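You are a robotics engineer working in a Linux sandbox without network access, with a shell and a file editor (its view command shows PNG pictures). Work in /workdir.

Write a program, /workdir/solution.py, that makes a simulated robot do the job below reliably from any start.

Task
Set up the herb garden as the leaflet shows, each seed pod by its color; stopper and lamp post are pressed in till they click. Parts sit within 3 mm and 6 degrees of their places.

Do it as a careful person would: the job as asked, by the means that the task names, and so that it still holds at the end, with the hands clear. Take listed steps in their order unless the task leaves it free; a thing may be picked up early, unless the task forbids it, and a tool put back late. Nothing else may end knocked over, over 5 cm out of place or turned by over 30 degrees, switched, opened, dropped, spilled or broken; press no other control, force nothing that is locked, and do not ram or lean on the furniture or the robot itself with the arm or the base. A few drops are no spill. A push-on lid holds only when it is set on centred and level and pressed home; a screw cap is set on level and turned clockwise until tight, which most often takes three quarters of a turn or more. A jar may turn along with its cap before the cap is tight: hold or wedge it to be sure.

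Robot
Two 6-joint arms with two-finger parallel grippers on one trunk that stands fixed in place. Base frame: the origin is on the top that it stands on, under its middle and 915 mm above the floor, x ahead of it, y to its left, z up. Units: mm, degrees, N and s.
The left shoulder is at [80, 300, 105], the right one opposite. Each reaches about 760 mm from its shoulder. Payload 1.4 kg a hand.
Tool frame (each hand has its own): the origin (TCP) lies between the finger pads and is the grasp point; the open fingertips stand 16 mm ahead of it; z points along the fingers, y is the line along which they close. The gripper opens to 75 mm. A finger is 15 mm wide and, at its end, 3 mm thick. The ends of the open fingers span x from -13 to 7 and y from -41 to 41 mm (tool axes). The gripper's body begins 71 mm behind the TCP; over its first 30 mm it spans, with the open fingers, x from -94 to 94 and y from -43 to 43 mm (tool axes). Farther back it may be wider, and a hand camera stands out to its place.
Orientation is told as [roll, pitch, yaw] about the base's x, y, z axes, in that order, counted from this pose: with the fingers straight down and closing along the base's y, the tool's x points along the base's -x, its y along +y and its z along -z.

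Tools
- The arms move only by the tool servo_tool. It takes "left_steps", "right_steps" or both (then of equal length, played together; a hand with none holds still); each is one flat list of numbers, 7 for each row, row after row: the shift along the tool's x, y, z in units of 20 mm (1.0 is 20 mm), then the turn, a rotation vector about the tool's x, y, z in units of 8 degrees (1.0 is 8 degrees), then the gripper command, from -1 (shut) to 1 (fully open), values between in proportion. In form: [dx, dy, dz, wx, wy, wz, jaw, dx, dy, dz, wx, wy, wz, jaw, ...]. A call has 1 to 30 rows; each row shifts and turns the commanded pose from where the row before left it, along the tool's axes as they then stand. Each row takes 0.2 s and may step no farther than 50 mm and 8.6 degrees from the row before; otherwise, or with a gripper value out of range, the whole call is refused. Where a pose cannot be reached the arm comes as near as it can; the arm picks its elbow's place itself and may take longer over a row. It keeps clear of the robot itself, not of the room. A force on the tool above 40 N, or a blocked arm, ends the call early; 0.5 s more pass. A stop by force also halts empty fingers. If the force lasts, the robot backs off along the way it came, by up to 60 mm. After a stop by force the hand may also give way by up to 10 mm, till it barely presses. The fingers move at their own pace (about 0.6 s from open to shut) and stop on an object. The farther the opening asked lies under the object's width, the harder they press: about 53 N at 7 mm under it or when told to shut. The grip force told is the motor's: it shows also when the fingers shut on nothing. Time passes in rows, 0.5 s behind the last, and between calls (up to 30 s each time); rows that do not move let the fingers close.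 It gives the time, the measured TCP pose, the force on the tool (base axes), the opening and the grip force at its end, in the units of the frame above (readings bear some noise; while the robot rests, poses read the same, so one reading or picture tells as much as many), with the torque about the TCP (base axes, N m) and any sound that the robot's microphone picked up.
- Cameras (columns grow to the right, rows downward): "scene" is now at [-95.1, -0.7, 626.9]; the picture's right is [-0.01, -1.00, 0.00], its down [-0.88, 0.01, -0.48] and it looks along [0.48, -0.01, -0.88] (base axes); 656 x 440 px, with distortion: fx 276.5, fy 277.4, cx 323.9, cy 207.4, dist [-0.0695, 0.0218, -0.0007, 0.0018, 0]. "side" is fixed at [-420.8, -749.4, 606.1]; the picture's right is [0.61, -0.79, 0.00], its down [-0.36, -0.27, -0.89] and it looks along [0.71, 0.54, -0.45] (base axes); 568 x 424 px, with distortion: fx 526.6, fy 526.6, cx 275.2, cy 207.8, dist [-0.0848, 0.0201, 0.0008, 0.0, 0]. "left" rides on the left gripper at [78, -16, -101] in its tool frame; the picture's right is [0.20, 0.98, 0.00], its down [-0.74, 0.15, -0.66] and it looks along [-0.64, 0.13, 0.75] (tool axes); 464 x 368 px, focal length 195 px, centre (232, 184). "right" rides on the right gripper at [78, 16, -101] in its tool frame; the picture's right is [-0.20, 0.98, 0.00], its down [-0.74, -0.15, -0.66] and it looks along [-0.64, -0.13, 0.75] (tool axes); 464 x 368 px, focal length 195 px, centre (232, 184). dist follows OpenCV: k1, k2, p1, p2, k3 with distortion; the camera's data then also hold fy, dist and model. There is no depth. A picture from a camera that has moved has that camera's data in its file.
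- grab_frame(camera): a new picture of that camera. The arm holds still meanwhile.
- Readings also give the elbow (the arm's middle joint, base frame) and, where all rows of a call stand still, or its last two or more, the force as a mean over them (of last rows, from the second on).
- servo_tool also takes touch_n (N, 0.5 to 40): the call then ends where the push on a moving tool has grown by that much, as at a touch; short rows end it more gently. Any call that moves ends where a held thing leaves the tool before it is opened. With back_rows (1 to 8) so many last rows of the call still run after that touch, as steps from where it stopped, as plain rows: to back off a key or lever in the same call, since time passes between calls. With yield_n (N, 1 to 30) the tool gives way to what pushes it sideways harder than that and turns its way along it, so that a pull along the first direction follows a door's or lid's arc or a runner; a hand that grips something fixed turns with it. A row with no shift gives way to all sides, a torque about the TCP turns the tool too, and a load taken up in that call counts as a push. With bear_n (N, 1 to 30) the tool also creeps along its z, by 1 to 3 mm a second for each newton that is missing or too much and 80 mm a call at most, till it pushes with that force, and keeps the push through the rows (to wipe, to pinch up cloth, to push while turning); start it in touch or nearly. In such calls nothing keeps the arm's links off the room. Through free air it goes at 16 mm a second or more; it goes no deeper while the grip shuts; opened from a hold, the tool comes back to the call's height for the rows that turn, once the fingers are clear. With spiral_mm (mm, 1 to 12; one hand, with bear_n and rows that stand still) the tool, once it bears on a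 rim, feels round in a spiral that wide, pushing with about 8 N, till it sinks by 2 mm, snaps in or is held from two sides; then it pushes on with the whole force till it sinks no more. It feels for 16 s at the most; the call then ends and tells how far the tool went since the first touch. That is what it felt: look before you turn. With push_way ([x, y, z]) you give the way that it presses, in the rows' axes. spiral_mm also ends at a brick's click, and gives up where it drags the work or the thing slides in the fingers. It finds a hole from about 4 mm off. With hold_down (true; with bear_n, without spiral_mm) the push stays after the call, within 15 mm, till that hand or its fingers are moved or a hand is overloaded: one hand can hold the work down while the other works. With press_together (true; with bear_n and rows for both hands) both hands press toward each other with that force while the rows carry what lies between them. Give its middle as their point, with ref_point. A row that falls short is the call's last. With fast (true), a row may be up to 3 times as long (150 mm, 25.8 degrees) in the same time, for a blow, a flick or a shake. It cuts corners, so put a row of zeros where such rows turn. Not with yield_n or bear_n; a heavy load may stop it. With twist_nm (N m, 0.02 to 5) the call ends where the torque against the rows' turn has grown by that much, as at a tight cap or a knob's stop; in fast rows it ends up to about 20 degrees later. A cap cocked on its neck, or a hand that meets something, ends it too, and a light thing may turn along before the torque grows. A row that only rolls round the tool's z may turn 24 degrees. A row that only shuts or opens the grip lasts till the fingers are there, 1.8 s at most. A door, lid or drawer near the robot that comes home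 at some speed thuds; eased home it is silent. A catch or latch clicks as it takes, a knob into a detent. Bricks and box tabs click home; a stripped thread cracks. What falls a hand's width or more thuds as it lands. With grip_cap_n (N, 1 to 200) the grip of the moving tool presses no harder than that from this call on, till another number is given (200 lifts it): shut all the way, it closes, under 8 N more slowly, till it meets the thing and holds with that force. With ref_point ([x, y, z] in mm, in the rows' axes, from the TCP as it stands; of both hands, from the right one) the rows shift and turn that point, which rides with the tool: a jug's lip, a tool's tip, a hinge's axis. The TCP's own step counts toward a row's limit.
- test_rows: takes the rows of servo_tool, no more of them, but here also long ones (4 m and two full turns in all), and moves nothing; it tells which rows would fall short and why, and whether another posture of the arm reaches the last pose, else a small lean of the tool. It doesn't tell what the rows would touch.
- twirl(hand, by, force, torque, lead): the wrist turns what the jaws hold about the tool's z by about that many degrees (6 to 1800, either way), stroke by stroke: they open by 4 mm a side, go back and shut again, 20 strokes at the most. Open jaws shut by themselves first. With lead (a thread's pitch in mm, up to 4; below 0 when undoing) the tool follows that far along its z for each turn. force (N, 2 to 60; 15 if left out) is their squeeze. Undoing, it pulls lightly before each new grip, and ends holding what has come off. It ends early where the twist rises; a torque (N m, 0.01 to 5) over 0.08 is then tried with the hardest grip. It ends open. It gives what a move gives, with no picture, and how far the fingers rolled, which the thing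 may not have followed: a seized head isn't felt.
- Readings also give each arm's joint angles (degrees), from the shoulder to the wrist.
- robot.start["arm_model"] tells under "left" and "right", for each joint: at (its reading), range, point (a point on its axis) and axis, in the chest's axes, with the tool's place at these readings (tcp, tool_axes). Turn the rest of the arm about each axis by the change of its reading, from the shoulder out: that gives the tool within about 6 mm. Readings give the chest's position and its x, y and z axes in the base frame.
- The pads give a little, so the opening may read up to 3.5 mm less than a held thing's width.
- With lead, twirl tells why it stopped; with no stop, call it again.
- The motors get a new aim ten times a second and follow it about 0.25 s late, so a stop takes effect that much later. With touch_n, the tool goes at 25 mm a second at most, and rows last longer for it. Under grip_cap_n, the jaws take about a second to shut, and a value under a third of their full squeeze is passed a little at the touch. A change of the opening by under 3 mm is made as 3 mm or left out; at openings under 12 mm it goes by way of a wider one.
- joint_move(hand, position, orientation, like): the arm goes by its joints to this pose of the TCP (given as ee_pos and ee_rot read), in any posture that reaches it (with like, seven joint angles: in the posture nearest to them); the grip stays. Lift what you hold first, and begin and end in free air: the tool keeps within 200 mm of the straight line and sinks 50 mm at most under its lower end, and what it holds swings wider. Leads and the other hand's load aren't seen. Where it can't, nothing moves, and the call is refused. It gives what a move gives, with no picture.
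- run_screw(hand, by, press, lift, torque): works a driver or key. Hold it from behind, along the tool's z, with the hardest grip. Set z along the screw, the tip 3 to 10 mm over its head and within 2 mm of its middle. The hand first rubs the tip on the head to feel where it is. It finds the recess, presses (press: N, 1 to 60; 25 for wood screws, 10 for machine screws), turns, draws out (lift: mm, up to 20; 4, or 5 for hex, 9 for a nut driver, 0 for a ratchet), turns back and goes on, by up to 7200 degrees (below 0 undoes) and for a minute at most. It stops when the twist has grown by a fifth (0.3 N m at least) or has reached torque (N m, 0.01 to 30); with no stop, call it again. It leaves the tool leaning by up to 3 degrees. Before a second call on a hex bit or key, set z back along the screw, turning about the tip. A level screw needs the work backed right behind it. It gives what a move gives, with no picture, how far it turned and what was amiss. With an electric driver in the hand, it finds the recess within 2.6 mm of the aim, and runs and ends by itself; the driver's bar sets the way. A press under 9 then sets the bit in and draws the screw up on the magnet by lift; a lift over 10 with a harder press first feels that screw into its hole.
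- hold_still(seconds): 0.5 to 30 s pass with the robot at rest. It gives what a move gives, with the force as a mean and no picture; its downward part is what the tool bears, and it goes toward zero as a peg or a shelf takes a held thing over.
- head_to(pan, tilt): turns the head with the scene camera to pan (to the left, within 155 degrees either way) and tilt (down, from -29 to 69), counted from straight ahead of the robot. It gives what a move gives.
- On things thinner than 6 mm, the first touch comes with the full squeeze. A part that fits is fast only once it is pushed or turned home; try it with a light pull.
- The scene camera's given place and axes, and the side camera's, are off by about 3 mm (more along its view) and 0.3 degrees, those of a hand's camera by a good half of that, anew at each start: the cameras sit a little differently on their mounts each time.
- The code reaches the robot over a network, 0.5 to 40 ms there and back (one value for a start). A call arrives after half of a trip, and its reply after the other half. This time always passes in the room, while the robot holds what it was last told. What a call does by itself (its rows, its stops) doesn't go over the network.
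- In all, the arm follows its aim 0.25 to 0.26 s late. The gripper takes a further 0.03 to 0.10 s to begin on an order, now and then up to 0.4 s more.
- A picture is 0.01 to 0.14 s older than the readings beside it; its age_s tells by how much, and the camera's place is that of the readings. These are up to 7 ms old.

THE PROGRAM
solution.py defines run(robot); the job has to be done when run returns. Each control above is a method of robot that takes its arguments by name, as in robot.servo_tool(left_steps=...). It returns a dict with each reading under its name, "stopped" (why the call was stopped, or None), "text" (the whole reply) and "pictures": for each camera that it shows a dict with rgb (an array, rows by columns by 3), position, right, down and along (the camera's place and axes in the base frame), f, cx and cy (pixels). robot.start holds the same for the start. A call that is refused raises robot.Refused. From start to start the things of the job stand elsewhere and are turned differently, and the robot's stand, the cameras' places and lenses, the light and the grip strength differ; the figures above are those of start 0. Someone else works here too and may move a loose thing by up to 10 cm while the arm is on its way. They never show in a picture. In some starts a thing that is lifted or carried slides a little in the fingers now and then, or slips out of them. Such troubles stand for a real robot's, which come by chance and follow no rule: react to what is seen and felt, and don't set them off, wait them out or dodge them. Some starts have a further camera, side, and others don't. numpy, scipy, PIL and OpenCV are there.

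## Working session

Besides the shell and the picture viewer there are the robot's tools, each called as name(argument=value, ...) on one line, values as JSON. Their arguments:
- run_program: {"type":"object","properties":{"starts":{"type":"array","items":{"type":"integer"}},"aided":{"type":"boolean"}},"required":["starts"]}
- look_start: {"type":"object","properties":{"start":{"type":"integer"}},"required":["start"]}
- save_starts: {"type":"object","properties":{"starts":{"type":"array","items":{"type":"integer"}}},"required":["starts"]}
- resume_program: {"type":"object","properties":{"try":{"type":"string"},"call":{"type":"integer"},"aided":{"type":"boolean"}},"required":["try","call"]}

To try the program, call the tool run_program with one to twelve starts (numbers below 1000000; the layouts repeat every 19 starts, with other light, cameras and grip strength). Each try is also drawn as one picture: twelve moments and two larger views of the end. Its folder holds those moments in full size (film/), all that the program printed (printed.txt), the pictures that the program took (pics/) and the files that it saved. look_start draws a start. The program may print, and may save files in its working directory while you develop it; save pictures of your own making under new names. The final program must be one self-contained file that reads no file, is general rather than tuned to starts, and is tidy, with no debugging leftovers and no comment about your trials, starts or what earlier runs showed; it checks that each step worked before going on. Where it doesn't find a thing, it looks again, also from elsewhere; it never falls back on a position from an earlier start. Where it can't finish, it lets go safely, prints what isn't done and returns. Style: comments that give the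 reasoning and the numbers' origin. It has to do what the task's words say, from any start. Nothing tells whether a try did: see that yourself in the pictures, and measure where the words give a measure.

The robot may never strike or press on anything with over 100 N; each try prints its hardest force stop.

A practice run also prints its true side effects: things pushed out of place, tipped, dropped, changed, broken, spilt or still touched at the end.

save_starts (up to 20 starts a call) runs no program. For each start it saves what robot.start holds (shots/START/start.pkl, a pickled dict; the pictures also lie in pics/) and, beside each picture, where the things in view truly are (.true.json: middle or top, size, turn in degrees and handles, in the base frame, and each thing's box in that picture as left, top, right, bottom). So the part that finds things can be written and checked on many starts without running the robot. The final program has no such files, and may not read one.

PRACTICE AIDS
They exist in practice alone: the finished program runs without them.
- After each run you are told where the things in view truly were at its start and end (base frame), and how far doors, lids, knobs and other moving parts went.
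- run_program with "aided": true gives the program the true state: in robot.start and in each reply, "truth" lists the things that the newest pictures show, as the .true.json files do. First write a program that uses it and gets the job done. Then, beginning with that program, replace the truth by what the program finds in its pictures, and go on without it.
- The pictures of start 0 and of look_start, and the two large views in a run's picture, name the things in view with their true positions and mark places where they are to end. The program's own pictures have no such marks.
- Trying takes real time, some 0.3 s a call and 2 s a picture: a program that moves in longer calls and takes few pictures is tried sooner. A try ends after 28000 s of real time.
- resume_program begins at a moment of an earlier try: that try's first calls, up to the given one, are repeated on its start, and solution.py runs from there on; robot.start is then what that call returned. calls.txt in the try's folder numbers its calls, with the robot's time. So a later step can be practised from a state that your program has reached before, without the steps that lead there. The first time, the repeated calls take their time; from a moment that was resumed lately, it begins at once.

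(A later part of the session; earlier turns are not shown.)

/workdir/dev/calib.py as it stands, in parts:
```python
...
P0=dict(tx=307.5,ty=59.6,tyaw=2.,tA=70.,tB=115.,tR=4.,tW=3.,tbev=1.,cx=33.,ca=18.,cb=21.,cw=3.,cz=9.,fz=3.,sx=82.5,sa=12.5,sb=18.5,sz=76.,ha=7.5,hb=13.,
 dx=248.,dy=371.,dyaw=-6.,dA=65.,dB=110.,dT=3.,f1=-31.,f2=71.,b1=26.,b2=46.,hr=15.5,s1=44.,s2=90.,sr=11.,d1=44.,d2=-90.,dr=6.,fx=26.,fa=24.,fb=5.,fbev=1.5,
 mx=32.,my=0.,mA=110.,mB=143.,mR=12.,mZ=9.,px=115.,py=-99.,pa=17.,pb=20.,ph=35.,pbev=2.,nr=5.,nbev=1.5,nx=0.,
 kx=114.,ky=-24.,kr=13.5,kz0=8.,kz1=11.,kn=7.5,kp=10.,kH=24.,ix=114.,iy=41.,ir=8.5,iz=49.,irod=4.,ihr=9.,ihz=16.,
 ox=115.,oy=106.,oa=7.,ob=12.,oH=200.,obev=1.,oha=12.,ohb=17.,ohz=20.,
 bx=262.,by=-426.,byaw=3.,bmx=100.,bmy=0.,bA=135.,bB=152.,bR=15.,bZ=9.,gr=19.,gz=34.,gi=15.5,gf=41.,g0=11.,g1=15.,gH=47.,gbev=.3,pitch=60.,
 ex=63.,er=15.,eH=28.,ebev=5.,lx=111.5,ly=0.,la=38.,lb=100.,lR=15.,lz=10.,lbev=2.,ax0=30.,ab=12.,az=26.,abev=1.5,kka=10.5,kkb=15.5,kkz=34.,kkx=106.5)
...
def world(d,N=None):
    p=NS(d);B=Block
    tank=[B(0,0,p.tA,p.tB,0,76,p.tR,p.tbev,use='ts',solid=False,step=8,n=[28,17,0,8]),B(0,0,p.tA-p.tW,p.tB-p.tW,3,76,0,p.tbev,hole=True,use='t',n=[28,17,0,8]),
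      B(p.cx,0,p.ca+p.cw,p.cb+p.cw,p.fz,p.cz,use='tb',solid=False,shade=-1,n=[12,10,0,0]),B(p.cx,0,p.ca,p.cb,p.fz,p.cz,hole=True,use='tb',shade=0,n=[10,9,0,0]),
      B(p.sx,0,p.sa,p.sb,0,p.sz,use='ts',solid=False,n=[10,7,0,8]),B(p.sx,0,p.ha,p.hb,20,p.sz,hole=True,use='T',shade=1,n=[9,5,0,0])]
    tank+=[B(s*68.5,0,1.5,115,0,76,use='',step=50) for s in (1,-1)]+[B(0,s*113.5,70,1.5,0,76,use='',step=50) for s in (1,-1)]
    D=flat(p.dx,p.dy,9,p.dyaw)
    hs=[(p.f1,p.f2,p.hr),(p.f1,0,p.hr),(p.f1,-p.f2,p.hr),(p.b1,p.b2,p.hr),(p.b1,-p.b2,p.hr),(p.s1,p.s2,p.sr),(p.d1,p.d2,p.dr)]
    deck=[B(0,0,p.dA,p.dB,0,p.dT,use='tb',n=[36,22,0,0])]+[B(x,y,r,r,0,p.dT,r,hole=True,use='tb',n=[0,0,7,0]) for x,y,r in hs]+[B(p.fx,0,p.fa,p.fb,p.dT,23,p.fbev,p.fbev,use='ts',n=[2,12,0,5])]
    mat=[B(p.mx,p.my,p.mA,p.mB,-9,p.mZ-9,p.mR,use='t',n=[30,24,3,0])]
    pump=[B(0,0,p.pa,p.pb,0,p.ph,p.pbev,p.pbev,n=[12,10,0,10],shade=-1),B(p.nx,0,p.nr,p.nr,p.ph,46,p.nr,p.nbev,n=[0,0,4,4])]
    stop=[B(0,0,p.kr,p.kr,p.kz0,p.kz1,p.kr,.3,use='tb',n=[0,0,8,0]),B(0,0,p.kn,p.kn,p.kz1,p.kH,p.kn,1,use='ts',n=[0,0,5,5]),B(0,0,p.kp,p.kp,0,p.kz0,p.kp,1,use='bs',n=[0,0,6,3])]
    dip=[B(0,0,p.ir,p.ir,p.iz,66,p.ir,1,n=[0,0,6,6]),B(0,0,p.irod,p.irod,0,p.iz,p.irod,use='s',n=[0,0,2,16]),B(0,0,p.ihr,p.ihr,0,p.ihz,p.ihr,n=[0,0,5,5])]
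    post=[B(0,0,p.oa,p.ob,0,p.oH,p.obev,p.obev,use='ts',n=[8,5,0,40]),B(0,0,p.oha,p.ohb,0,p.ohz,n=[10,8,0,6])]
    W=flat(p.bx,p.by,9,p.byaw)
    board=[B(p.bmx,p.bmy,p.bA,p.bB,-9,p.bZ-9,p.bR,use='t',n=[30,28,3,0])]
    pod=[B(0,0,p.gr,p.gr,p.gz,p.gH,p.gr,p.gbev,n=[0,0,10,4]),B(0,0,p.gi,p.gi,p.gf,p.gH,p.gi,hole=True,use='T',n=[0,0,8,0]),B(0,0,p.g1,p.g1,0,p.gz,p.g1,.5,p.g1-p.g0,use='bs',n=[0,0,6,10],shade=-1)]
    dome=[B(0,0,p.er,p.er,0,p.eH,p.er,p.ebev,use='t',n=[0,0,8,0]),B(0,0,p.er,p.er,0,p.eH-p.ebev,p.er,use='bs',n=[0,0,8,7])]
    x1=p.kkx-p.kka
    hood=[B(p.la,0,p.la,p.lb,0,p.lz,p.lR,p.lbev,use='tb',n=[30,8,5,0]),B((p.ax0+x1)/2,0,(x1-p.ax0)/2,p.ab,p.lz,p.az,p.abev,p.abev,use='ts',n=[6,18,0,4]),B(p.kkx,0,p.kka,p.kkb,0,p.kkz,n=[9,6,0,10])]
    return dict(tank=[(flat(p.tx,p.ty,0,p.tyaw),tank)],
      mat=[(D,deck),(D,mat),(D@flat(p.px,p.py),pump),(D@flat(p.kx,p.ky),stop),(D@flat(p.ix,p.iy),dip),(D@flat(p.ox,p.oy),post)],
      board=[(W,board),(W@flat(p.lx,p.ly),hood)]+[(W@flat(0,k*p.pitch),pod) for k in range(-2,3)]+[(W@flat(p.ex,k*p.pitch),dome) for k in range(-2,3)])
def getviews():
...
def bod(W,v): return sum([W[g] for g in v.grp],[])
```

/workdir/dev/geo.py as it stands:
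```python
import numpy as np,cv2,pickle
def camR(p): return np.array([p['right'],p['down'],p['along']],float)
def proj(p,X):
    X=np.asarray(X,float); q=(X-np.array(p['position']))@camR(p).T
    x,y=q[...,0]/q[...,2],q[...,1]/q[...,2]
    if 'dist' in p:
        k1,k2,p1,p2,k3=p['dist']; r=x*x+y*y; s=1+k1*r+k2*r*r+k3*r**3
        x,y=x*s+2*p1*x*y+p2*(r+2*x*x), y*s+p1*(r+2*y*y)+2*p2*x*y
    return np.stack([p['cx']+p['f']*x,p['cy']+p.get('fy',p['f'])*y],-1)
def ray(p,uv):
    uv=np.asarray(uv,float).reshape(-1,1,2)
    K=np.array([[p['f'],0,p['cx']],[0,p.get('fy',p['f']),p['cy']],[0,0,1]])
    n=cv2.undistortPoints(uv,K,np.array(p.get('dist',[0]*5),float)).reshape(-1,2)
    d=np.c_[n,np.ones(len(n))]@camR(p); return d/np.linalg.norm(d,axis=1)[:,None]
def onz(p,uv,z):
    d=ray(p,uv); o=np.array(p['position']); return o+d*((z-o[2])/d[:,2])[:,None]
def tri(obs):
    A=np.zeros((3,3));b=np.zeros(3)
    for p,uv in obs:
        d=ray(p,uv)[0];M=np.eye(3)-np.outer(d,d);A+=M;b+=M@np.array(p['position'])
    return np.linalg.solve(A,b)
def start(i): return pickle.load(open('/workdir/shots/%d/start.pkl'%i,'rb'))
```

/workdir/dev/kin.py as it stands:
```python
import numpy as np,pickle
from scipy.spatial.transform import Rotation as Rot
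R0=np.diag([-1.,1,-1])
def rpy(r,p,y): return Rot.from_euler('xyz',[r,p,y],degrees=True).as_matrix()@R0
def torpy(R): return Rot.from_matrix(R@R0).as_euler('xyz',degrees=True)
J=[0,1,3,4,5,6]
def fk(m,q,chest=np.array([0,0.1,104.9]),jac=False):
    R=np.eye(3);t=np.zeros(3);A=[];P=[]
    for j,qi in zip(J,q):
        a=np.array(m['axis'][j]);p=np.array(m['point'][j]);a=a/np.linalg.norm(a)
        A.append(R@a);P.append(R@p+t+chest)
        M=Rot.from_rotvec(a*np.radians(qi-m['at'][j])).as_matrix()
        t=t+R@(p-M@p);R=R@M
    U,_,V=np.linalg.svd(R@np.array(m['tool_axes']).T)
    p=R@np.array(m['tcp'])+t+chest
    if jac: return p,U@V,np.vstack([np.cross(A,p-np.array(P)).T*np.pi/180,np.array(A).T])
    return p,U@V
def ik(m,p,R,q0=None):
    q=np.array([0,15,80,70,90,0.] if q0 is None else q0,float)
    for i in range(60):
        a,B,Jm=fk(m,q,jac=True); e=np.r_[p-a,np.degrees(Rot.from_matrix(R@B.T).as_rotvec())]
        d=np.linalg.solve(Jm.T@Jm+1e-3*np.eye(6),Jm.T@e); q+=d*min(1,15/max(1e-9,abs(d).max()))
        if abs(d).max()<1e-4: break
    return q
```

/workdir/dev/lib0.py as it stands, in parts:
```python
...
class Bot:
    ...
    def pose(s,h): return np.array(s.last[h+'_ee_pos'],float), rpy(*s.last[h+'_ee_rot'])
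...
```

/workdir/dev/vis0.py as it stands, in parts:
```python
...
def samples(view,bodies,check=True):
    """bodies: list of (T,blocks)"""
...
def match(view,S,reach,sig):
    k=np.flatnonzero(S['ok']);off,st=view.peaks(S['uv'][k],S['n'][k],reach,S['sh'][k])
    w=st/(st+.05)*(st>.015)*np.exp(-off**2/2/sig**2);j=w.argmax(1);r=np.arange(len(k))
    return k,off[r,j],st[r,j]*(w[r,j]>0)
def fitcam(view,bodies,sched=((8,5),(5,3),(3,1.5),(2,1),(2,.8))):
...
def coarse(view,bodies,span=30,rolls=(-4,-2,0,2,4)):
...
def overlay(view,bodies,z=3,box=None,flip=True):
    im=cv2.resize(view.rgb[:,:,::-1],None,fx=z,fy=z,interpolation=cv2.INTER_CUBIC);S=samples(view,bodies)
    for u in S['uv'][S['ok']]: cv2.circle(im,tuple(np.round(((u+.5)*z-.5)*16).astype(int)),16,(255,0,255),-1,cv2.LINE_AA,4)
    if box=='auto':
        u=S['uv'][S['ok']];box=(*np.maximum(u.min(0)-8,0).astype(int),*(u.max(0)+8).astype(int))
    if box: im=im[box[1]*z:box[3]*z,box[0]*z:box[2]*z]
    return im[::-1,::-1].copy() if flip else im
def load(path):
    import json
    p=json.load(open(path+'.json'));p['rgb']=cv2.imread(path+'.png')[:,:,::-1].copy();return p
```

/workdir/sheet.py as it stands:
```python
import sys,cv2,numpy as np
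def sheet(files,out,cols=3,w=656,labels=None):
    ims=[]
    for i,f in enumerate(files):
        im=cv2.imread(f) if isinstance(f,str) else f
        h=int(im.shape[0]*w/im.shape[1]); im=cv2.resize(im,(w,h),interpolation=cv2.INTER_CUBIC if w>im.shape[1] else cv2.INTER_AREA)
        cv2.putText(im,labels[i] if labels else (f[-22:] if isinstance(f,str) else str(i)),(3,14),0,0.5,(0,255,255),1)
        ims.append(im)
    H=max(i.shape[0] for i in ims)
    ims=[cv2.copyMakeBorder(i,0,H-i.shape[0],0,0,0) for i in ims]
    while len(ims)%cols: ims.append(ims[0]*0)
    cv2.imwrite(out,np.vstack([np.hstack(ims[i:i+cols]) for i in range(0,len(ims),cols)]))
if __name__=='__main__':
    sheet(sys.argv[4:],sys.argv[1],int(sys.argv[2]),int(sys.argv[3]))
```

View /workdir/v/a.png

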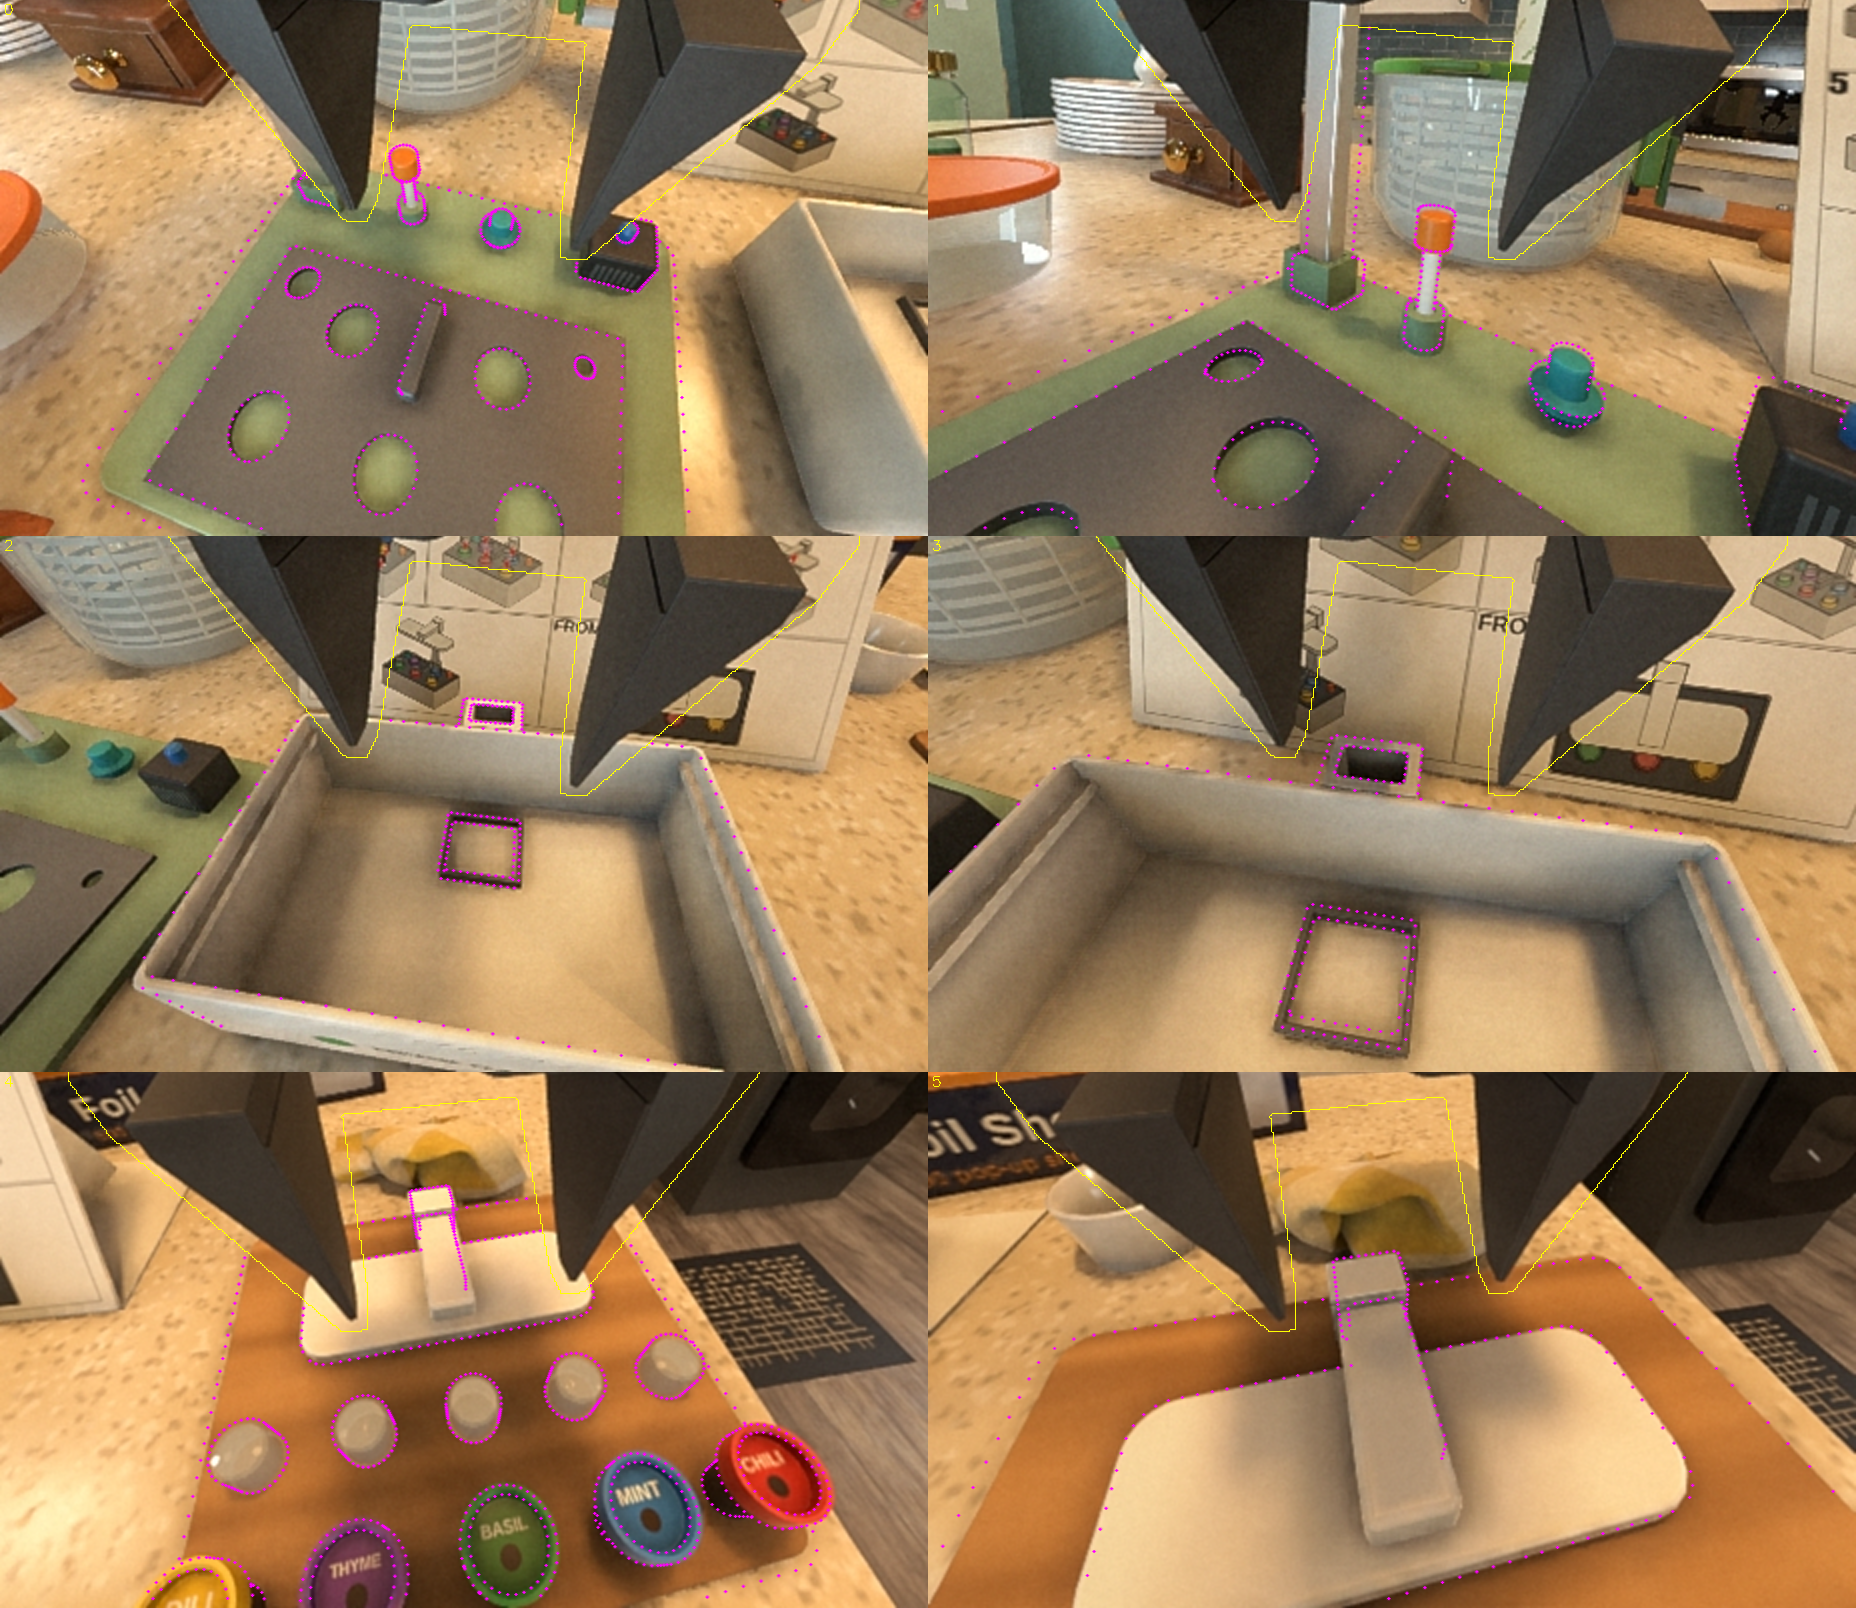

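```bash
cd /workdir; cat >> dev/calib.py <<'E'
def bundle(V,P,names,sched,prior=2.):
    P=dict(P)
    for reach,sig in sched:
        W=world(P);Wd=[world({**P,n:P[n]+.05}) for n in names];m=len(names)
        H=np.eye(m)/prior**2;g=np.zeros(m);keep=[];rs=[]
        for v in V:
            b=bod(W,v);fitcam(v,b,[(reach,sig)]);S=samples(v,b);k,off,st=match(v,S,reach,sig)
            q=at(inv(v.T),S['P'][k]);n=S['n'][k]*v.f
            gg=np.c_[n,-(n*q[:,:2]).sum(1)/q[:,2]]/q[:,2:];Jc=-np.c_[gg,np.cross(q,gg)*np.pi/180]
            Jp=np.array([((samples(v,bod(w,v),False)['uv'][k]-S['uv'][k])*S['n'][k]).sum(1)/.05 for w in Wd]).T
            Jp[abs(Jp)>8]=0
            w=st/(st+.05)/(1+(off/(sig/1.5))**2)**2;rs.append(off[st>.05])
            A=np.linalg.inv(Jc.T@(w[:,None]*Jc)+np.eye(6)*.01);Bm=Jc.T@(w[:,None]*Jp)
            H+=Jp.T@(w[:,None]*Jp)-Bm.T@A@Bm;g+=Jp.T@(w*off)-Bm.T@A@(Jc.T@(w*off))
        x=np.linalg.solve(H,g)
        for n,d in zip(names,x): P[n]+=1.3*d
        r=np.concatenate(rs);print('reach',reach,'mad %.3f'%np.median(abs(r)),'maxstep %.2f'%abs(x).max(),flush=True)
    print(' '.join('%s=%.2f'%(n,P[n]) for n in names))
    return P
E
cat > dev/c1.py <<'E'
from calib import *
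g=sys.argv[1]
V=[v for v in getviews() if v.grp==[g]];P=dict(P0);P.update(mA=108,mB=140,mx=31,oy=110,bB=149,bA=133,ax0=15,lx=112)
if g=='tank': V=V[:12]+V[12::4]
W=world(P)
for v in V: coarse(v,bod(W,v));v.q=fitcam(v,bod(W,v))
print([(v.name,round(v.q,2)) for v in V]);V=[v for v in V if v.q>.35]
N=dict(tank='tA tW cx ca cb cw cz fz sx sa sb sz ha hb',mat='dT f1 f2 b1 b2 hr s1 s2 sr d1 d2 dr fx fa fb mx my mA mB mR mZ px py pa pb ph pbev nr nbev nx kx ky kr kz0 kz1 kn kp kH ix iy ir iz irod ihr ihz ox oy oa ob oH oha ohb ohz',
 board='bmx bmy bA bB bR bZ gr gz gi g0 g1 gH gbev ex er eH ebev lx ly la lb lR lz lbev ax0 ab az kka kkb kkz kkx')[g].split()
P=bundle(V,P,N,[(6,4),(5,3),(4,3),(4,2),(3,1.5),(3,1.5),(2,1),(2,1),(2,1)])
pickle.dump((P,{v.name:v.T for v in V}),open('/workdir/dev/fit_%s.pkl'%g,'wb'))
E
cd dev; export OMP_NUM_THREADS=1; (python3 c1.py tank > /tmp/t.txt; python3 c1.py board > /tmp/b.txt) & timeout 560 python3 c1.py mat > /tmp/m.txt; wait; for f in t m b; do head -1 /tmp/$f.txt | sed 's/np.float64//g'; tail -2 /tmp/$f.txt; done
```

```text
[('6_24', (0.91)), ('6_25', (0.78)), ('6_26', (0.72)), ('6_27', (0.71)), ('6_28', (0.71)), ('6_29', (0.79)), ('6_30', (0.77)), ('6_31', (0.8)), ('6_32', (0.81)), ('6_53', (0.83)), ('6_54', (0.78)), ('6_59', (0.76)), ('6_60', (0.78)), ('5_020', (0.84)), ('5_040', (0.76)), ('5_060', (0.74)), ('5_074', (0.74)), ('5_087', (0.76)), ('5_100', (0.77)), ('5_109', (0.78)), ('5_118', (0.79))]
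reach 2 mad 0.174 maxstep 0.41
tA=69.67 tW=3.79 cx=29.32 ca=17.33 cb=20.73 cw=3.29 cz=12.33 fz=11.17 sx=82.34 sa=11.74 sb=17.02 sz=75.58 ha=6.91 hb=11.91
[('6_0', (0.74)), ('6_1', (0.76)), ('6_2', (0.78)), ('6_3', (0.69)), ('6_4', (0.69)), ('6_5', (0.71)), ('6_6', (0.67)), ('6_7', (0.58)), ('6_8', (0.66)), ('6_9', (0.71)), ('6_10', (0.67)), ('6_11', (0.58)), ('6_12', (0.69)), ('6_13', (0.55)), ('6_14', (0.65)), ('6_15', (0.62)), ('6_16', (0.59)), ('6_17', (0.58)), ('6_18', (0.62)), ('6_19', (0.68)), ('6_20', (0.92)), ('6_21', (0.86)), ('6_22', (0.85)), ('6_23', (0.71))]
reach 2 mad 0.170 maxstep 0.12
dT=5.01 f1=-30.32 f2=70.19 b1=25.90 b2=45.16 hr=15.26 s1=44.02 s2=88.31 sr=10.67 d1=43.96 d2=-88.10 dr=5.25 fx=25.69 fa=24.10 fb=4.34 mx=35.90 my=0.07 mA=110.06 mB=139.93 mR=14.47 mZ=8.26 px=114.18 py=-100.09 pa=16.68 pb=19.71 ph=33.63 pbev=2.64 nr=5.07 nbev=1.83 nx=-0.52 kx=114.10 ky=-24.94 kr=13.08 kz0=6.30 kz1=9.91 kn=7.84 kp=8.83 kH=22.79 ix=113.92 iy=40.05 ir=8.02 iz=49.94 irod=4.32 ihr=10.88 ihz=18.19 ox=114.12 oy=110.33 oa=7.06 ob=11.47 oH=201.37 oha=12.54 ohb=17.40 ohz=24.55
[('6_33', (0.79)), ('6_34', (0.77)), ('6_35', (0.74)), ('6_36', (0.71)), ('6_37', (0.74)), ('6_38', (0.77)), ('6_39', (0.81)), ('6_40', (0.69)), ('6_41', (0.7)), ('6_42', (0.67)), ('6_43', (0.63)), ('6_44', (0.71)), ('6_45', (0.75)), ('6_46', (0.67)), ('6_47', (0.68)), ('6_48', (0.62)), ('6_49', (0.68)), ('6_50', (0.69)), ('6_51', (0.73)), ('6_52', (0.67))]
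reach 2 mad 0.186 maxstep 0.02
bmx=105.21 bmy=0.04 bA=135.17 bB=150.07 bR=14.93 bZ=7.16 gr=18.95 gz=34.84 gi=15.42 g0=12.06 g1=14.07 gH=44.81 gbev=-2.84 ex=63.05 er=14.93 eH=28.32 ebev=10.19 lx=112.07 ly=0.08 la=37.59 lb=100.01 lR=19.85 lz=10.97 lbev=1.58 ax0=11.71 ab=15.08 az=26.25 kka=12.06 kkb=17.28 kkz=33.79 kkx=104.87
```

```bash
cd /workdir/dev; cat > c2.py <<'E'
from calib import *
V={v.name:v for v in getviews()}
F={g:pickle.load(open('fit_%s.pkl'%g,'rb')) for g in ('tank','mat','board')}
def crop(n,P,r=40,ov=True):
    v=V[n];Pp,Ts=F[v.grp[0]];v.T=Ts[n];u=v.px(np.array(P,float));x,y=int(np.clip(u[0],r,464-r)),int(np.clip(u[1],r,368-r))
    return overlay(v,bod(world(Pp),v),int(230/r),(x-r,y-r,x+r,y+r))
if __name__=='__main__':
    C=[('6_27',[337,60,8]),('6_54',[337,60,8],30),('6_30',[390,62,76]),('6_31',[390,62,76]),('6_40',[262,-426,45]),('6_39',[262,-426,45]),('6_42',[325,-423,23]),('6_11',[359,335,21],25)]
    sheet([crop(*c) for c in C],'../v/a.png',4,460,labels=[c[0] for c in C])
E
python3 c2.py
```

```text
(no output)
```

View /workdir/v/a.png

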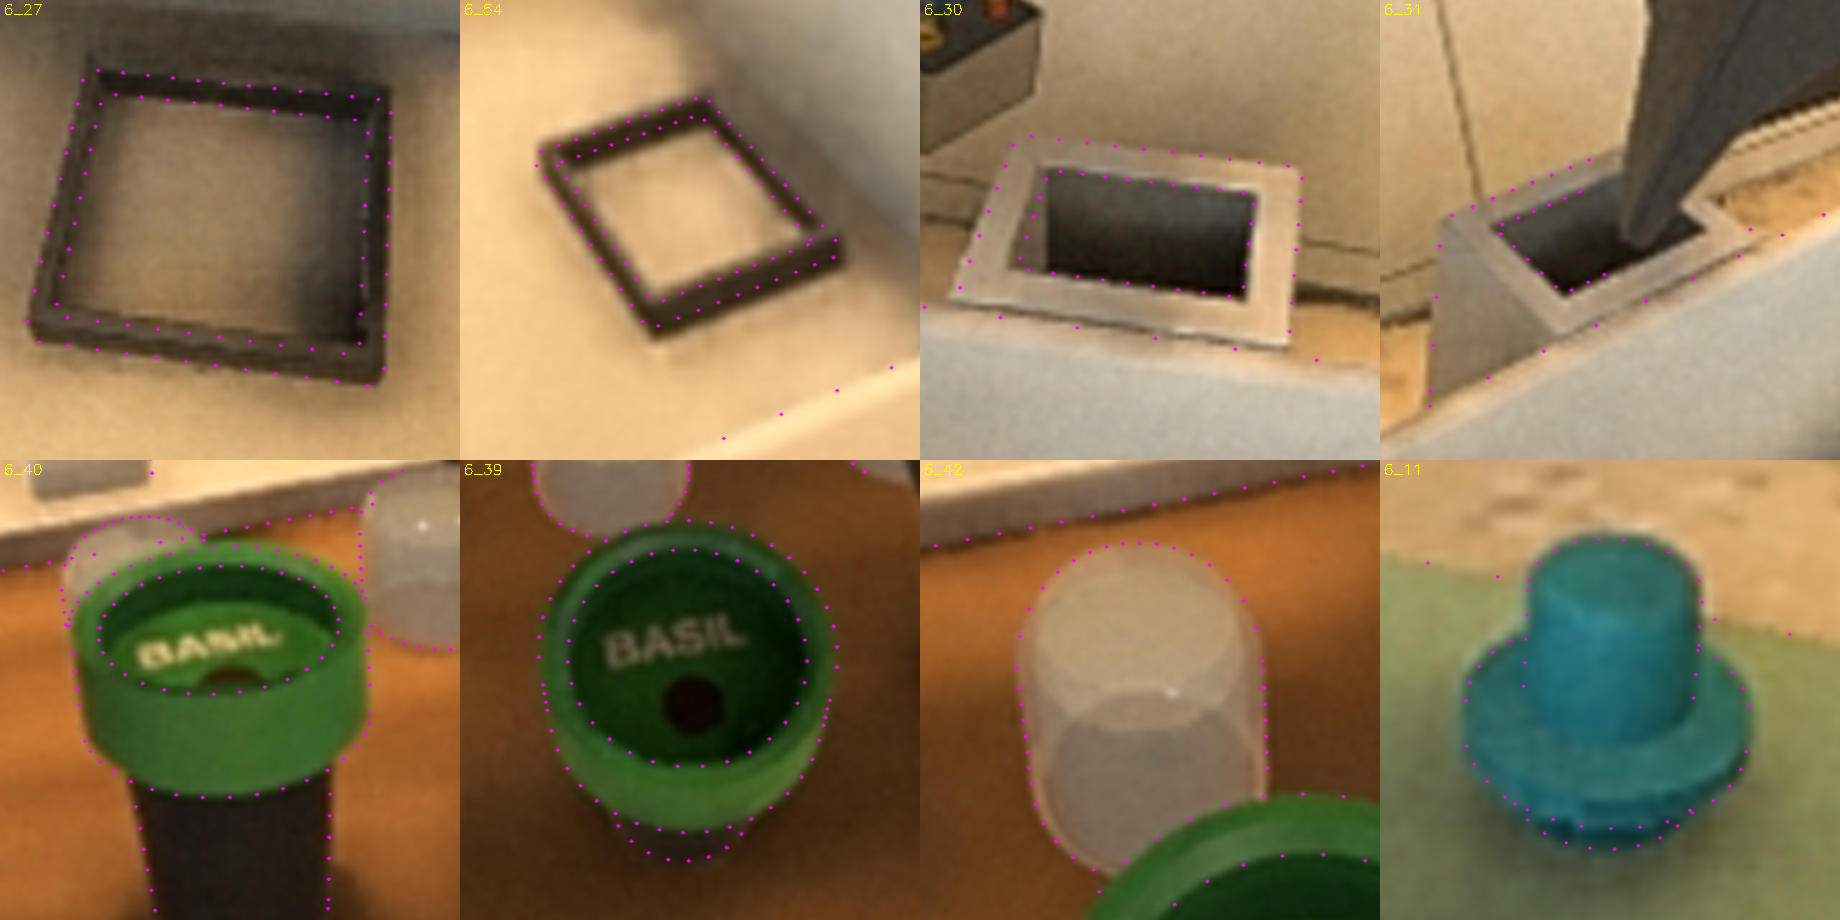

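```bash
cd /workdir/dev; python3 - <<'E'
s=open('calib.py').read()
s=s.replace("B(0,0,p.gi,p.gi,p.gf,p.gH,p.gi,hole=True,use='T',n=[0,0,8,0])","B(0,0,p.gi,p.gi,p.gf,p.gj,p.gi,hole=True,use='T',n=[0,0,8,0])").replace("gbev=.3,","gbev=.3,gj=45.,")
open('calib.py','w').write(s)
E
cat > c3.py <<'E'
from calib import *
g=sys.argv[1]
P,Ts=pickle.load(open('fit_%s.pkl'%g,'rb'));P={**P0,**P}
V=[v for v in getviews() if v.name in Ts]
for v in V: v.T=Ts[v.name]
if g=='tank': P.update(cx=30,ca=17.6,cb=20.6,cw=3,fz=5,cz=12,tW=4)
if g=='board': P.update(gH=47,gbev=.3,gj=45,ebev=9)
N=dict(tank='tA tW cx ca cb cw cz fz sx sa sb sz ha hb',board='bmx bA bB bZ gr gz gi gj g0 g1 gH ex er eH ebev lx la lb lR lz lbev ax0 ab az kka kkb kkz kkx')[g].split()
P=bundle(V,P,N,[(3,1.5),(3,1.5),(2,1),(2,1),(2,1),(2,1)])
pickle.dump((P,{v.name:v.T for v in V}),open('/workdir/dev/fit_%s.pkl'%g,'wb'))
E
export OMP_NUM_THREADS=1; python3 c3.py tank | tail -2 & python3 c3.py board | tail -2; wait
cat > c4.py <<'E'
from calib import *
from kin import *
from geo import start
s0=start(0);out=[]
for v in getviews():
    P,Ts=pickle.load(open('fit_%s.pkl'%v.grp[0],'rb'));b=bod(world({**P0,**P}),v)
    if v.name in Ts: v.T=Ts[v.name]
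    else: coarse(v,b);fitcam(v,b)
    s=1 if v.h=='left' else -1
    M=np.eye(4);M[:3,:3]=np.array([[.202*s,.979,0],[-.739,.153*s,-.656],[-.643,.133*s,.755]]).T;M[:3,3]=(78,-16*s,-101 if s>0 else -99.3)
    U,_,W=np.linalg.svd(M[:3,:3]);M[:3,:3]=U@W
    R,T=v.told@inv(M),v.T@inv(M);m=s0['arm_model'][v.h];q0=np.array(m['at'])[J];q0[0]=q0[5]=0
    qr=ik(m,R[:3,3],R[:3,:3],q0);qt=ik(m,T[:3,3],T[:3,:3],qr)
    out.append((v.name,v.h,qr,R,T))
    print('%-6s'%v.name,'dp',T[:3,3]-R[:3,3],'dr(tool)',six(inv(R)@T)[3:],'q',qr.round(),'dq',qt-qr)
pickle.dump(out,open('err0.pkl','wb'))
E
python3 c4.py | awk 'NR<=24&&NR%2==1 || NR>24&&NR<=33 || NR>33&&NR<=53&&NR%2==1 || NR>53&&NR<=72'
```

```text
reach 2 mad 0.148 maxstep 0.08
tA=69.43 tW=2.84 cx=29.26 ca=16.67 cb=20.92 cw=3.09 cz=13.22 fz=8.28 sx=82.35 sa=11.81 sb=17.07 sz=75.38 ha=6.98 hb=11.95
reach 2 mad 0.187 maxstep 0.04
bmx=105.22 bA=135.17 bB=150.05 bZ=7.19 gr=19.13 gz=33.20 gi=15.43 gj=44.76 g0=12.06 g1=14.08 gH=46.55 ex=63.05 er=14.93 eH=28.32 ebev=10.18 lx=112.06 la=37.59 lb=100.00 lR=19.85 lz=11.05 lbev=1.64 ax0=11.69 ab=15.07 az=26.32 kka=12.06 kkb=17.27 kkz=33.86 kkx=104.84
6_0    dp [ 1.7 -1.6 -0.9] dr(tool) [-0.9 -0.4  2.9] q [ 0. 11. 87. 82. 89.  1.] dq [ 1.2 -0.   0.1 -0.5  1.  -1.7]
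6_2    dp [ 1.2 -0.4 -1.4] dr(tool) [-0.8 -0.1  2.6] q [-16.  -5. 104.  81.  90. -16.] dq [ 1.1 -0.2  0.5 -0.6  0.7 -1.5]
6_4    dp [ 0.  -0.3 -2.3] dr(tool) [-0.7 -0.3  3. ] q [-27.  -3. 114.  71.  90.  -3.] dq [ 1.  -0.3  0.8 -0.8  0.6 -2. ]
6_6    dp [ 1.3  0.2 -1.3] dr(tool) [-0.9 -0.2  2.8] q [ -7.   6. 110.  63.  90.  -8.] dq [ 0.9 -0.1  0.3 -0.6  0.9 -1.9]
6_8    dp [ 2.9  0.3 -0.8] dr(tool) [-1.  -0.8  2.6] q [ 6. 13. 98. 67. 90.  6.] dq [ 0.8 -0.   0.1 -0.8  1.1 -1.8]
6_10   dp [ 0.6 -1.9 -0.4] dr(tool) [-1.  -0.1  2.5] q [-6. 20. 93. 67. 90. -5.] dq [ 1.1 -0.1  0.3 -0.4  1.  -1.4]
6_12   dp [-1.1 -0.3 -1.5] dr(tool) [-0.6  0.3  2.4] q [ -0. -19. 138.  18.  89.  -1.] dq [ 1.   0.   0.2  0.1  1.2 -1.7]
6_14   dp [-0.2  0.6  0.1] dr(tool) [-0.4 -0.9  2.6] q [ 12.  -9. 118.  49. 110.  41.] dq [ 0.8 -0.1  0.2 -0.4  1.2 -2. ]
6_16   dp [-0.6 -0.8 -1.2] dr(tool) [-0.8 -0.2  2.2] q [-19.  -9. 119.  51.  92.   3.] dq [ 1.  -0.3  0.5 -0.4  1.1 -1.3]
6_18   dp [ 1.1 -1.2 -1.6] dr(tool) [-0.5  0.2  2.2] q [-32. -14. 118.  49.  76. -27.] dq [ 1.1 -0.3  0.6 -0.7  1.1 -1.2]
6_20   dp [-7.6  0.4 12. ] dr(tool) [-0.2 -2.6  2.9] q [-34. -11.  86.  70.  76. -20.] dq [-1.3 -2.3 -0.2  0.2 -1.5 -3.4]
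6_22   dp [23.8  4.1  0.1] dr(tool) [2.5 4.9 3. ] q [-25.   6.  70.  68.  83.  -9.] dq [  0.8  12.4 -17.7  10.6  -1.1  -3.1]
6_24   dp [ 2.6  8.6 -4.2] dr(tool) [ 1.4 -1.5  3.6] q [ 33.  -3.  91.  76. 100.  30.] dq [-1.7 -2.4  3.5 -3.4 -1.1 -5.5]
6_25   dp [ 3.4  0.6 -2.2] dr(tool) [-1.5 -1.4  1.9] q [41. 18. 77. 80. 94. 40.] dq [ 0.7  0.6 -0.4 -0.3  2.1 -1.2]
6_26   dp [-0.1 -1.3 -2.4] dr(tool) [-2.4 -2.2  1.1] q [37. 27. 74. 80. 91. 38.] dq [ 1.6  0.1  0.1 -0.4  3.2  0.5]
6_27   dp [ 2.5  0.2 -2.7] dr(tool) [-1.2 -0.6  2.2] q [36. 31. 77. 73. 91. 36.] dq [ 0.5  0.9 -0.9  0.2  1.4 -1.6]
6_28   dp [ 3.7  1.1 -3.7] dr(tool) [-1.1 -0.6  2.1] q [37. 29. 74. 75. 92. 36.] dq [ 0.3  1.  -0.7 -0.1  1.3 -1.8]
6_29   dp [ 2.  -1.2 -2.1] dr(tool) [-1.1 -1.2  2.2] q [34. 35. 63. 77. 92. 35.] dq [ 0.8  0.5 -0.4 -0.4  1.6 -1.4]
6_30   dp [ 0.6  1.2 -1.4] dr(tool) [-2.6  1.7  2. ] q [ 35.  29.  73.  63. 100.  34.] dq [ 0.4  3.4 -5.   4.6  1.3 -1. ]
6_31   dp [ 1.5 -1.7 -1.6] dr(tool) [-3.   0.3  1.7] q [30. 20. 85. 56. 88. -7.] dq [ 1.6  0.4 -0.1 -0.4  3.5 -0.2]
6_32   dp [ 3.2  0.7 -2.9] dr(tool) [-0.7 -1.1  2.7] q [50.  9. 93. 71. 97. 47.] dq [ 0.4  0.4  0.1 -0.7  1.3 -2.3]
6_34   dp [1.4 0.1 0.7] dr(tool) [-0.4 -0.6 -3. ] q [-21.  13.  84.  82.  90. -21.] dq [ 0.2 -0.2  0.1 -0.2 -0.6 -2.8]
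6_36   dp [0.2 2.2 0.6] dr(tool) [-0.6  0.  -3.1] q [-21.  16.  94.  72.  90. -20.] dq [ 0.5 -0.1 -0.   0.4 -0.6 -2.6]
6_38   dp [2.4 1.  0.3] dr(tool) [-0.4 -0.7 -2.9] q [-36.  17.  92.  70.  90. -35.] dq [ 0.3 -0.3  0.3 -0.3 -0.7 -2.6]
6_40   dp [0.3 1.6 0.6] dr(tool) [-0.5  0.2 -2.7] q [-40. -27. 136.  45.  70. -34.] dq [ 0.7 -0.2 -0.1  0.5  0.1 -2.2]
6_42   dp [-0.1  1.   0.7] dr(tool) [-0.5 -0.3 -2.9] q [-28.  -8. 123.  39.  76. -25.] dq [ 0.2 -0.4  0.2  0.1 -0.5 -2.7]
6_44   dp [ 0.5 -0.3  1.1] dr(tool) [-0.3 -0.4 -3. ] q [-18.  26.  81.  67.  89. -18.] dq [ 0.1 -0.4  0.3 -0.2 -0.4 -2.9]
6_46   dp [-0.1 -0.2 -0.3] dr(tool) [-0.3  0.3 -2.9] q [-17.  30.  74.  59.  85. -16.] dq [ 0.2  0.2 -0.3  0.4 -0.2 -2.8]
6_48   dp [-1.6  0.8  0.7] dr(tool) [-0.5  0.2 -3.3] q [-12.  15.  96.  48. 104.  33.] dq [ 0.1 -0.2  0.   0.1 -0.5 -3.2]
6_50   dp [2.5 2.7 1.5] dr(tool) [-0.  -0.5 -2.9] q [-22.  22.  85.  63.  67. -68.] dq [ 0.4 -0.4  0.3 -0.3 -0.4 -2.4]
6_52   dp [0.3 0.4 0.8] dr(tool) [-0.2 -0.4 -3.3] q [ 13. -12. 106.  73.  85. -18.] dq [ 0.4 -0.3  0.1 -0.1 -0.2 -2.8]
6_53   dp [ 1.9 -1.6 -0.4] dr(tool) [ 0.1  0.4 -3. ] q [ 28. -23. 112.  60.  58. -41.] dq [ 0.   0.  -0.1  0.4  0.3 -3.1]
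6_54   dp [ 0.2 -1.3  0.1] dr(tool) [ 0.   0.4 -3.3] q [ 34. -22. 108.  55.  57. -34.] dq [ 0.4 -0.3 -0.   0.5  0.5 -3.1]
6_59   dp [ 2.  -2.8 -0.9] dr(tool) [ 0.6  0.3 -3.2] q [44. 38. 57. 84. 91. 63.] dq [-0.3  1.3 -2.   1.3 -0.  -3.4]
6_60   dp [-0.9 -2.1 -0.7] dr(tool) [ 0.6 -0.  -2.9] q [ 47.  51.  32.  83. 104.  48.] dq [ 0.2  0.8 -1.3  1.   0.5 -2.6]
5_003  dp [ 1.  -1.8 -1.8] dr(tool) [-1.1 -0.8  2.8] q [40. 22. 74. 76. 95. 37.] dq [ 0.9  0.8 -0.7  0.   1.5 -1.9]
5_010  dp [ 1.4 -0.9 -1.7] dr(tool) [-1.1 -1.   2.4] q [39. 23. 72. 77. 96. 38.] dq [ 0.8  0.6 -0.5 -0.1  1.6 -1.5]
5_016  dp [ 2.7  0.3 -2.3] dr(tool) [-1.3 -0.9  2.1] q [39. 23. 73. 77. 96. 38.] dq [ 0.6  0.7 -0.6 -0.   1.6 -1.6]
5_020  dp [ 2.8  1.  -2.4] dr(tool) [-1.2 -0.8  2.1] q [39. 23. 73. 77. 96. 39.] dq [ 0.5  0.7 -0.4 -0.1  1.5 -1.6]
5_023  dp [ 2.5  0.6 -2.3] dr(tool) [-1.2 -0.8  2.1] q [39. 23. 73. 77. 96. 39.] dq [ 0.5  0.7 -0.5 -0.1  1.5 -1.6]
5_030  dp [ 1.5 -0.9 -2.3] dr(tool) [-1.3 -0.8  2.3] q [38. 22. 74. 77. 96. 38.] dq [ 0.8  0.8 -0.6  0.   1.6 -1.5]
5_036  dp [ 3.1  1.  -2.3] dr(tool) [-1.3 -0.8  2.1] q [39. 22. 74. 77. 96. 38.] dq [ 0.4  0.8 -0.6  0.   1.5 -1.6]
5_040  dp [ 2.9  1.1 -1.9] dr(tool) [-1.2 -0.9  2.1] q [39. 22. 73. 77. 96. 39.] dq [ 0.5  0.6 -0.5 -0.1  1.6 -1.6]
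5_043  dp [ 2.6  0.6 -2. ] dr(tool) [-1.1 -0.9  2.2] q [39. 22. 73. 77. 96. 39.] dq [ 0.5  0.6 -0.5 -0.1  1.5 -1.7]
5_050  dp [ 2.6  0.5 -1.9] dr(tool) [-1.2 -1.2  2.1] q [39. 22. 71. 79. 96. 39.] dq [ 0.6  0.4 -0.2 -0.3  1.8 -1.5]
5_056  dp [ 2.7  0.9 -1.9] dr(tool) [-1.2 -0.9  2.1] q [39. 22. 72. 77. 96. 39.] dq [ 0.5  0.6 -0.5 -0.   1.6 -1.6]
5_060  dp [ 2.8  1.  -2. ] dr(tool) [-1.2 -0.9  2.1] q [39. 22. 73. 77. 96. 39.] dq [ 0.5  0.6 -0.5 -0.1  1.5 -1.7]
5_063  dp [ 2.7  0.8 -2.1] dr(tool) [-1.1 -0.9  2.2] q [39. 22. 73. 77. 96. 39.] dq [ 0.5  0.6 -0.4 -0.2  1.5 -1.7]
5_067  dp [ 3.5 -0.2 -1.5] dr(tool) [-1.2 -0.9  2. ] q [ 41.  26.  68.  82. 100.  41.] dq [ 0.5  1.  -1.1  0.2  1.6 -1.4]
5_072  dp [ 1.8 -0.2 -2.4] dr(tool) [-1.4 -0.9  2.3] q [40. 24. 73. 77. 97. 39.] dq [ 0.8  0.8 -0.6  0.1  1.8 -1.5]
```

save_starts(starts=[19,38,1001,2002,3003,40004,50005,60006,700007,800008,900009,123456])

```text
shots/19: start.pkl, pics/000_scene.true.json, pics/000_right.true.json, pics/000_left.true.json, pics/000_side.true.json
shots/38: start.pkl, pics/000_scene.true.json, pics/000_right.true.json, pics/000_left.true.json, pics/000_side.true.json
shots/1001: start.pkl, pics/000_scene.true.json, pics/000_right.true.json, pics/000_left.true.json, pics/000_side.true.json
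shots/2002: start.pkl, pics/000_scene.true.json, pics/000_right.true.json, pics/000_left.true.json, pics/000_side.true.json
shots/3003: start.pkl, pics/000_scene.true.json, pics/000_right.true.json, pics/000_left.true.json, pics/000_side.true.json
shots/40004: start.pkl, pics/000_scene.true.json, pics/000_right.true.json, pics/000_left.true.json, pics/000_side.true.json
shots/50005: start.pkl, pics/000_scene.true.json, pics/000_right.true.json, pics/000_left.true.json, pics/000_side.true.json
shots/60006: start.pkl, pics/000_scene.true.json, pics/000_right.true.json, pics/000_left.true.json, pics/000_side.true.json
shots/700007: start.pkl, pics/000_scene.true.json, pics/000_right.true.json, pics/000_left.true.json, pics/000_side.true.json
shots/800008: start.pkl, pics/000_scene.true.json, pics/000_right.true.json, pics/000_left.true.json, pics/000_side.true.json
shots/900009: start.pkl, pics/000_scene.true.json, pics/000_right.true.json, pics/000_left.true.json, pics/000_side.true.json
shots/123456: start.pkl, pics/000_scene.true.json, pics/000_right.true.json, pics/000_left.true.json, pics/000_side.true.json
```

```bash
cd /workdir; python3 - <<'E'
import sys,json; sys.path[:0]=['/workdir','/workdir/dev']
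from geo import *
from sheet import sheet
ims=[];S=[19, 38, 1001, 2002, 3003, 40004, 50005, 60006, 700007, 800008, 900009, 123456]
for i in S:
    s=start(i);p=s['pictures']['scene']
    ys=np.linspace(270,-230,500);t=np.linspace(0.7,-0.05,230)
    X=np.stack(np.broadcast_arrays((490+110*t)[:,None],ys[None],(200*t)[:,None]),-1)
    uv=proj(p,X).astype(np.float32)
    ims.append(cv2.remap(p['rgb'][:,:,::-1],uv[...,0],uv[...,1],cv2.INTER_CUBIC))
    T=json.load(open('shots/%d/pics/000_scene.true.json'%i))['things']
    print(i,i%19,list(s['pictures']),[(t['centre'],t['yaw']) for t in T if 'tank' in t['name']],round(p['f']),s['right_ee_pos'])
sheet(ims,'/workdir/v/a.png',3,500,labels=[str(i) for i in S])
E
```

```text
19 0 ['scene', 'right', 'left', 'side'] [([320.0, 60.0, 38.0], -88.0)] 275 [186.5, -629.8, 117.5]
38 0 ['scene', 'right', 'left', 'side'] [([320.0, 60.0, 38.0], -88.0)] 331 [186.5, -629.7, 117.5]
1001 13 ['scene', 'right', 'left', 'side'] [([258.0, 47.0, 38.0], -95.0)] 367 [185.9, -627.9, 118.1]
2002 7 ['scene', 'right', 'left', 'side'] [([335.0, 35.0, 38.0], -92.0)] 290 [186.7, -629.5, 117.5]
3003 1 ['scene', 'right', 'left', 'side'] [([315.0, 49.0, 38.0], -92.0)] 352 [186.8, -629.7, 117.2]
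40004 9 ['scene', 'right', 'left', 'side'] [([288.0, 17.0, 38.0], -55.0)] 329 [187.4, -629.8, 117.4]
50005 16 ['scene', 'right', 'left', 'side'] [([305.0, 48.0, 38.0], -91.0)] 279 [186.4, -629.7, 117.7]
60006 4 ['scene', 'right', 'left', 'side'] [([314.0, 45.0, 38.0], -90.0)] 344 [185.6, -627.9, 117.7]
700007 9 ['scene', 'right', 'left', 'side'] [([288.0, 17.0, 38.0], -55.0)] 347 [187.4, -629.6, 117.5]
800008 13 ['scene', 'right', 'left', 'side'] [([258.0, 47.0, 38.0], -95.0)] 302 [185.8, -628.1, 118.3]
900009 17 ['scene', 'right', 'left', 'side'] [([330.0, 44.0, 38.0], -86.0)] 366 [187.1, -630.0, 117.0]
123456 13 ['scene', 'right', 'left', 'side'] [([258.0, 47.0, 38.0], -95.0)] 316 [185.8, -628.2, 118.2]
```

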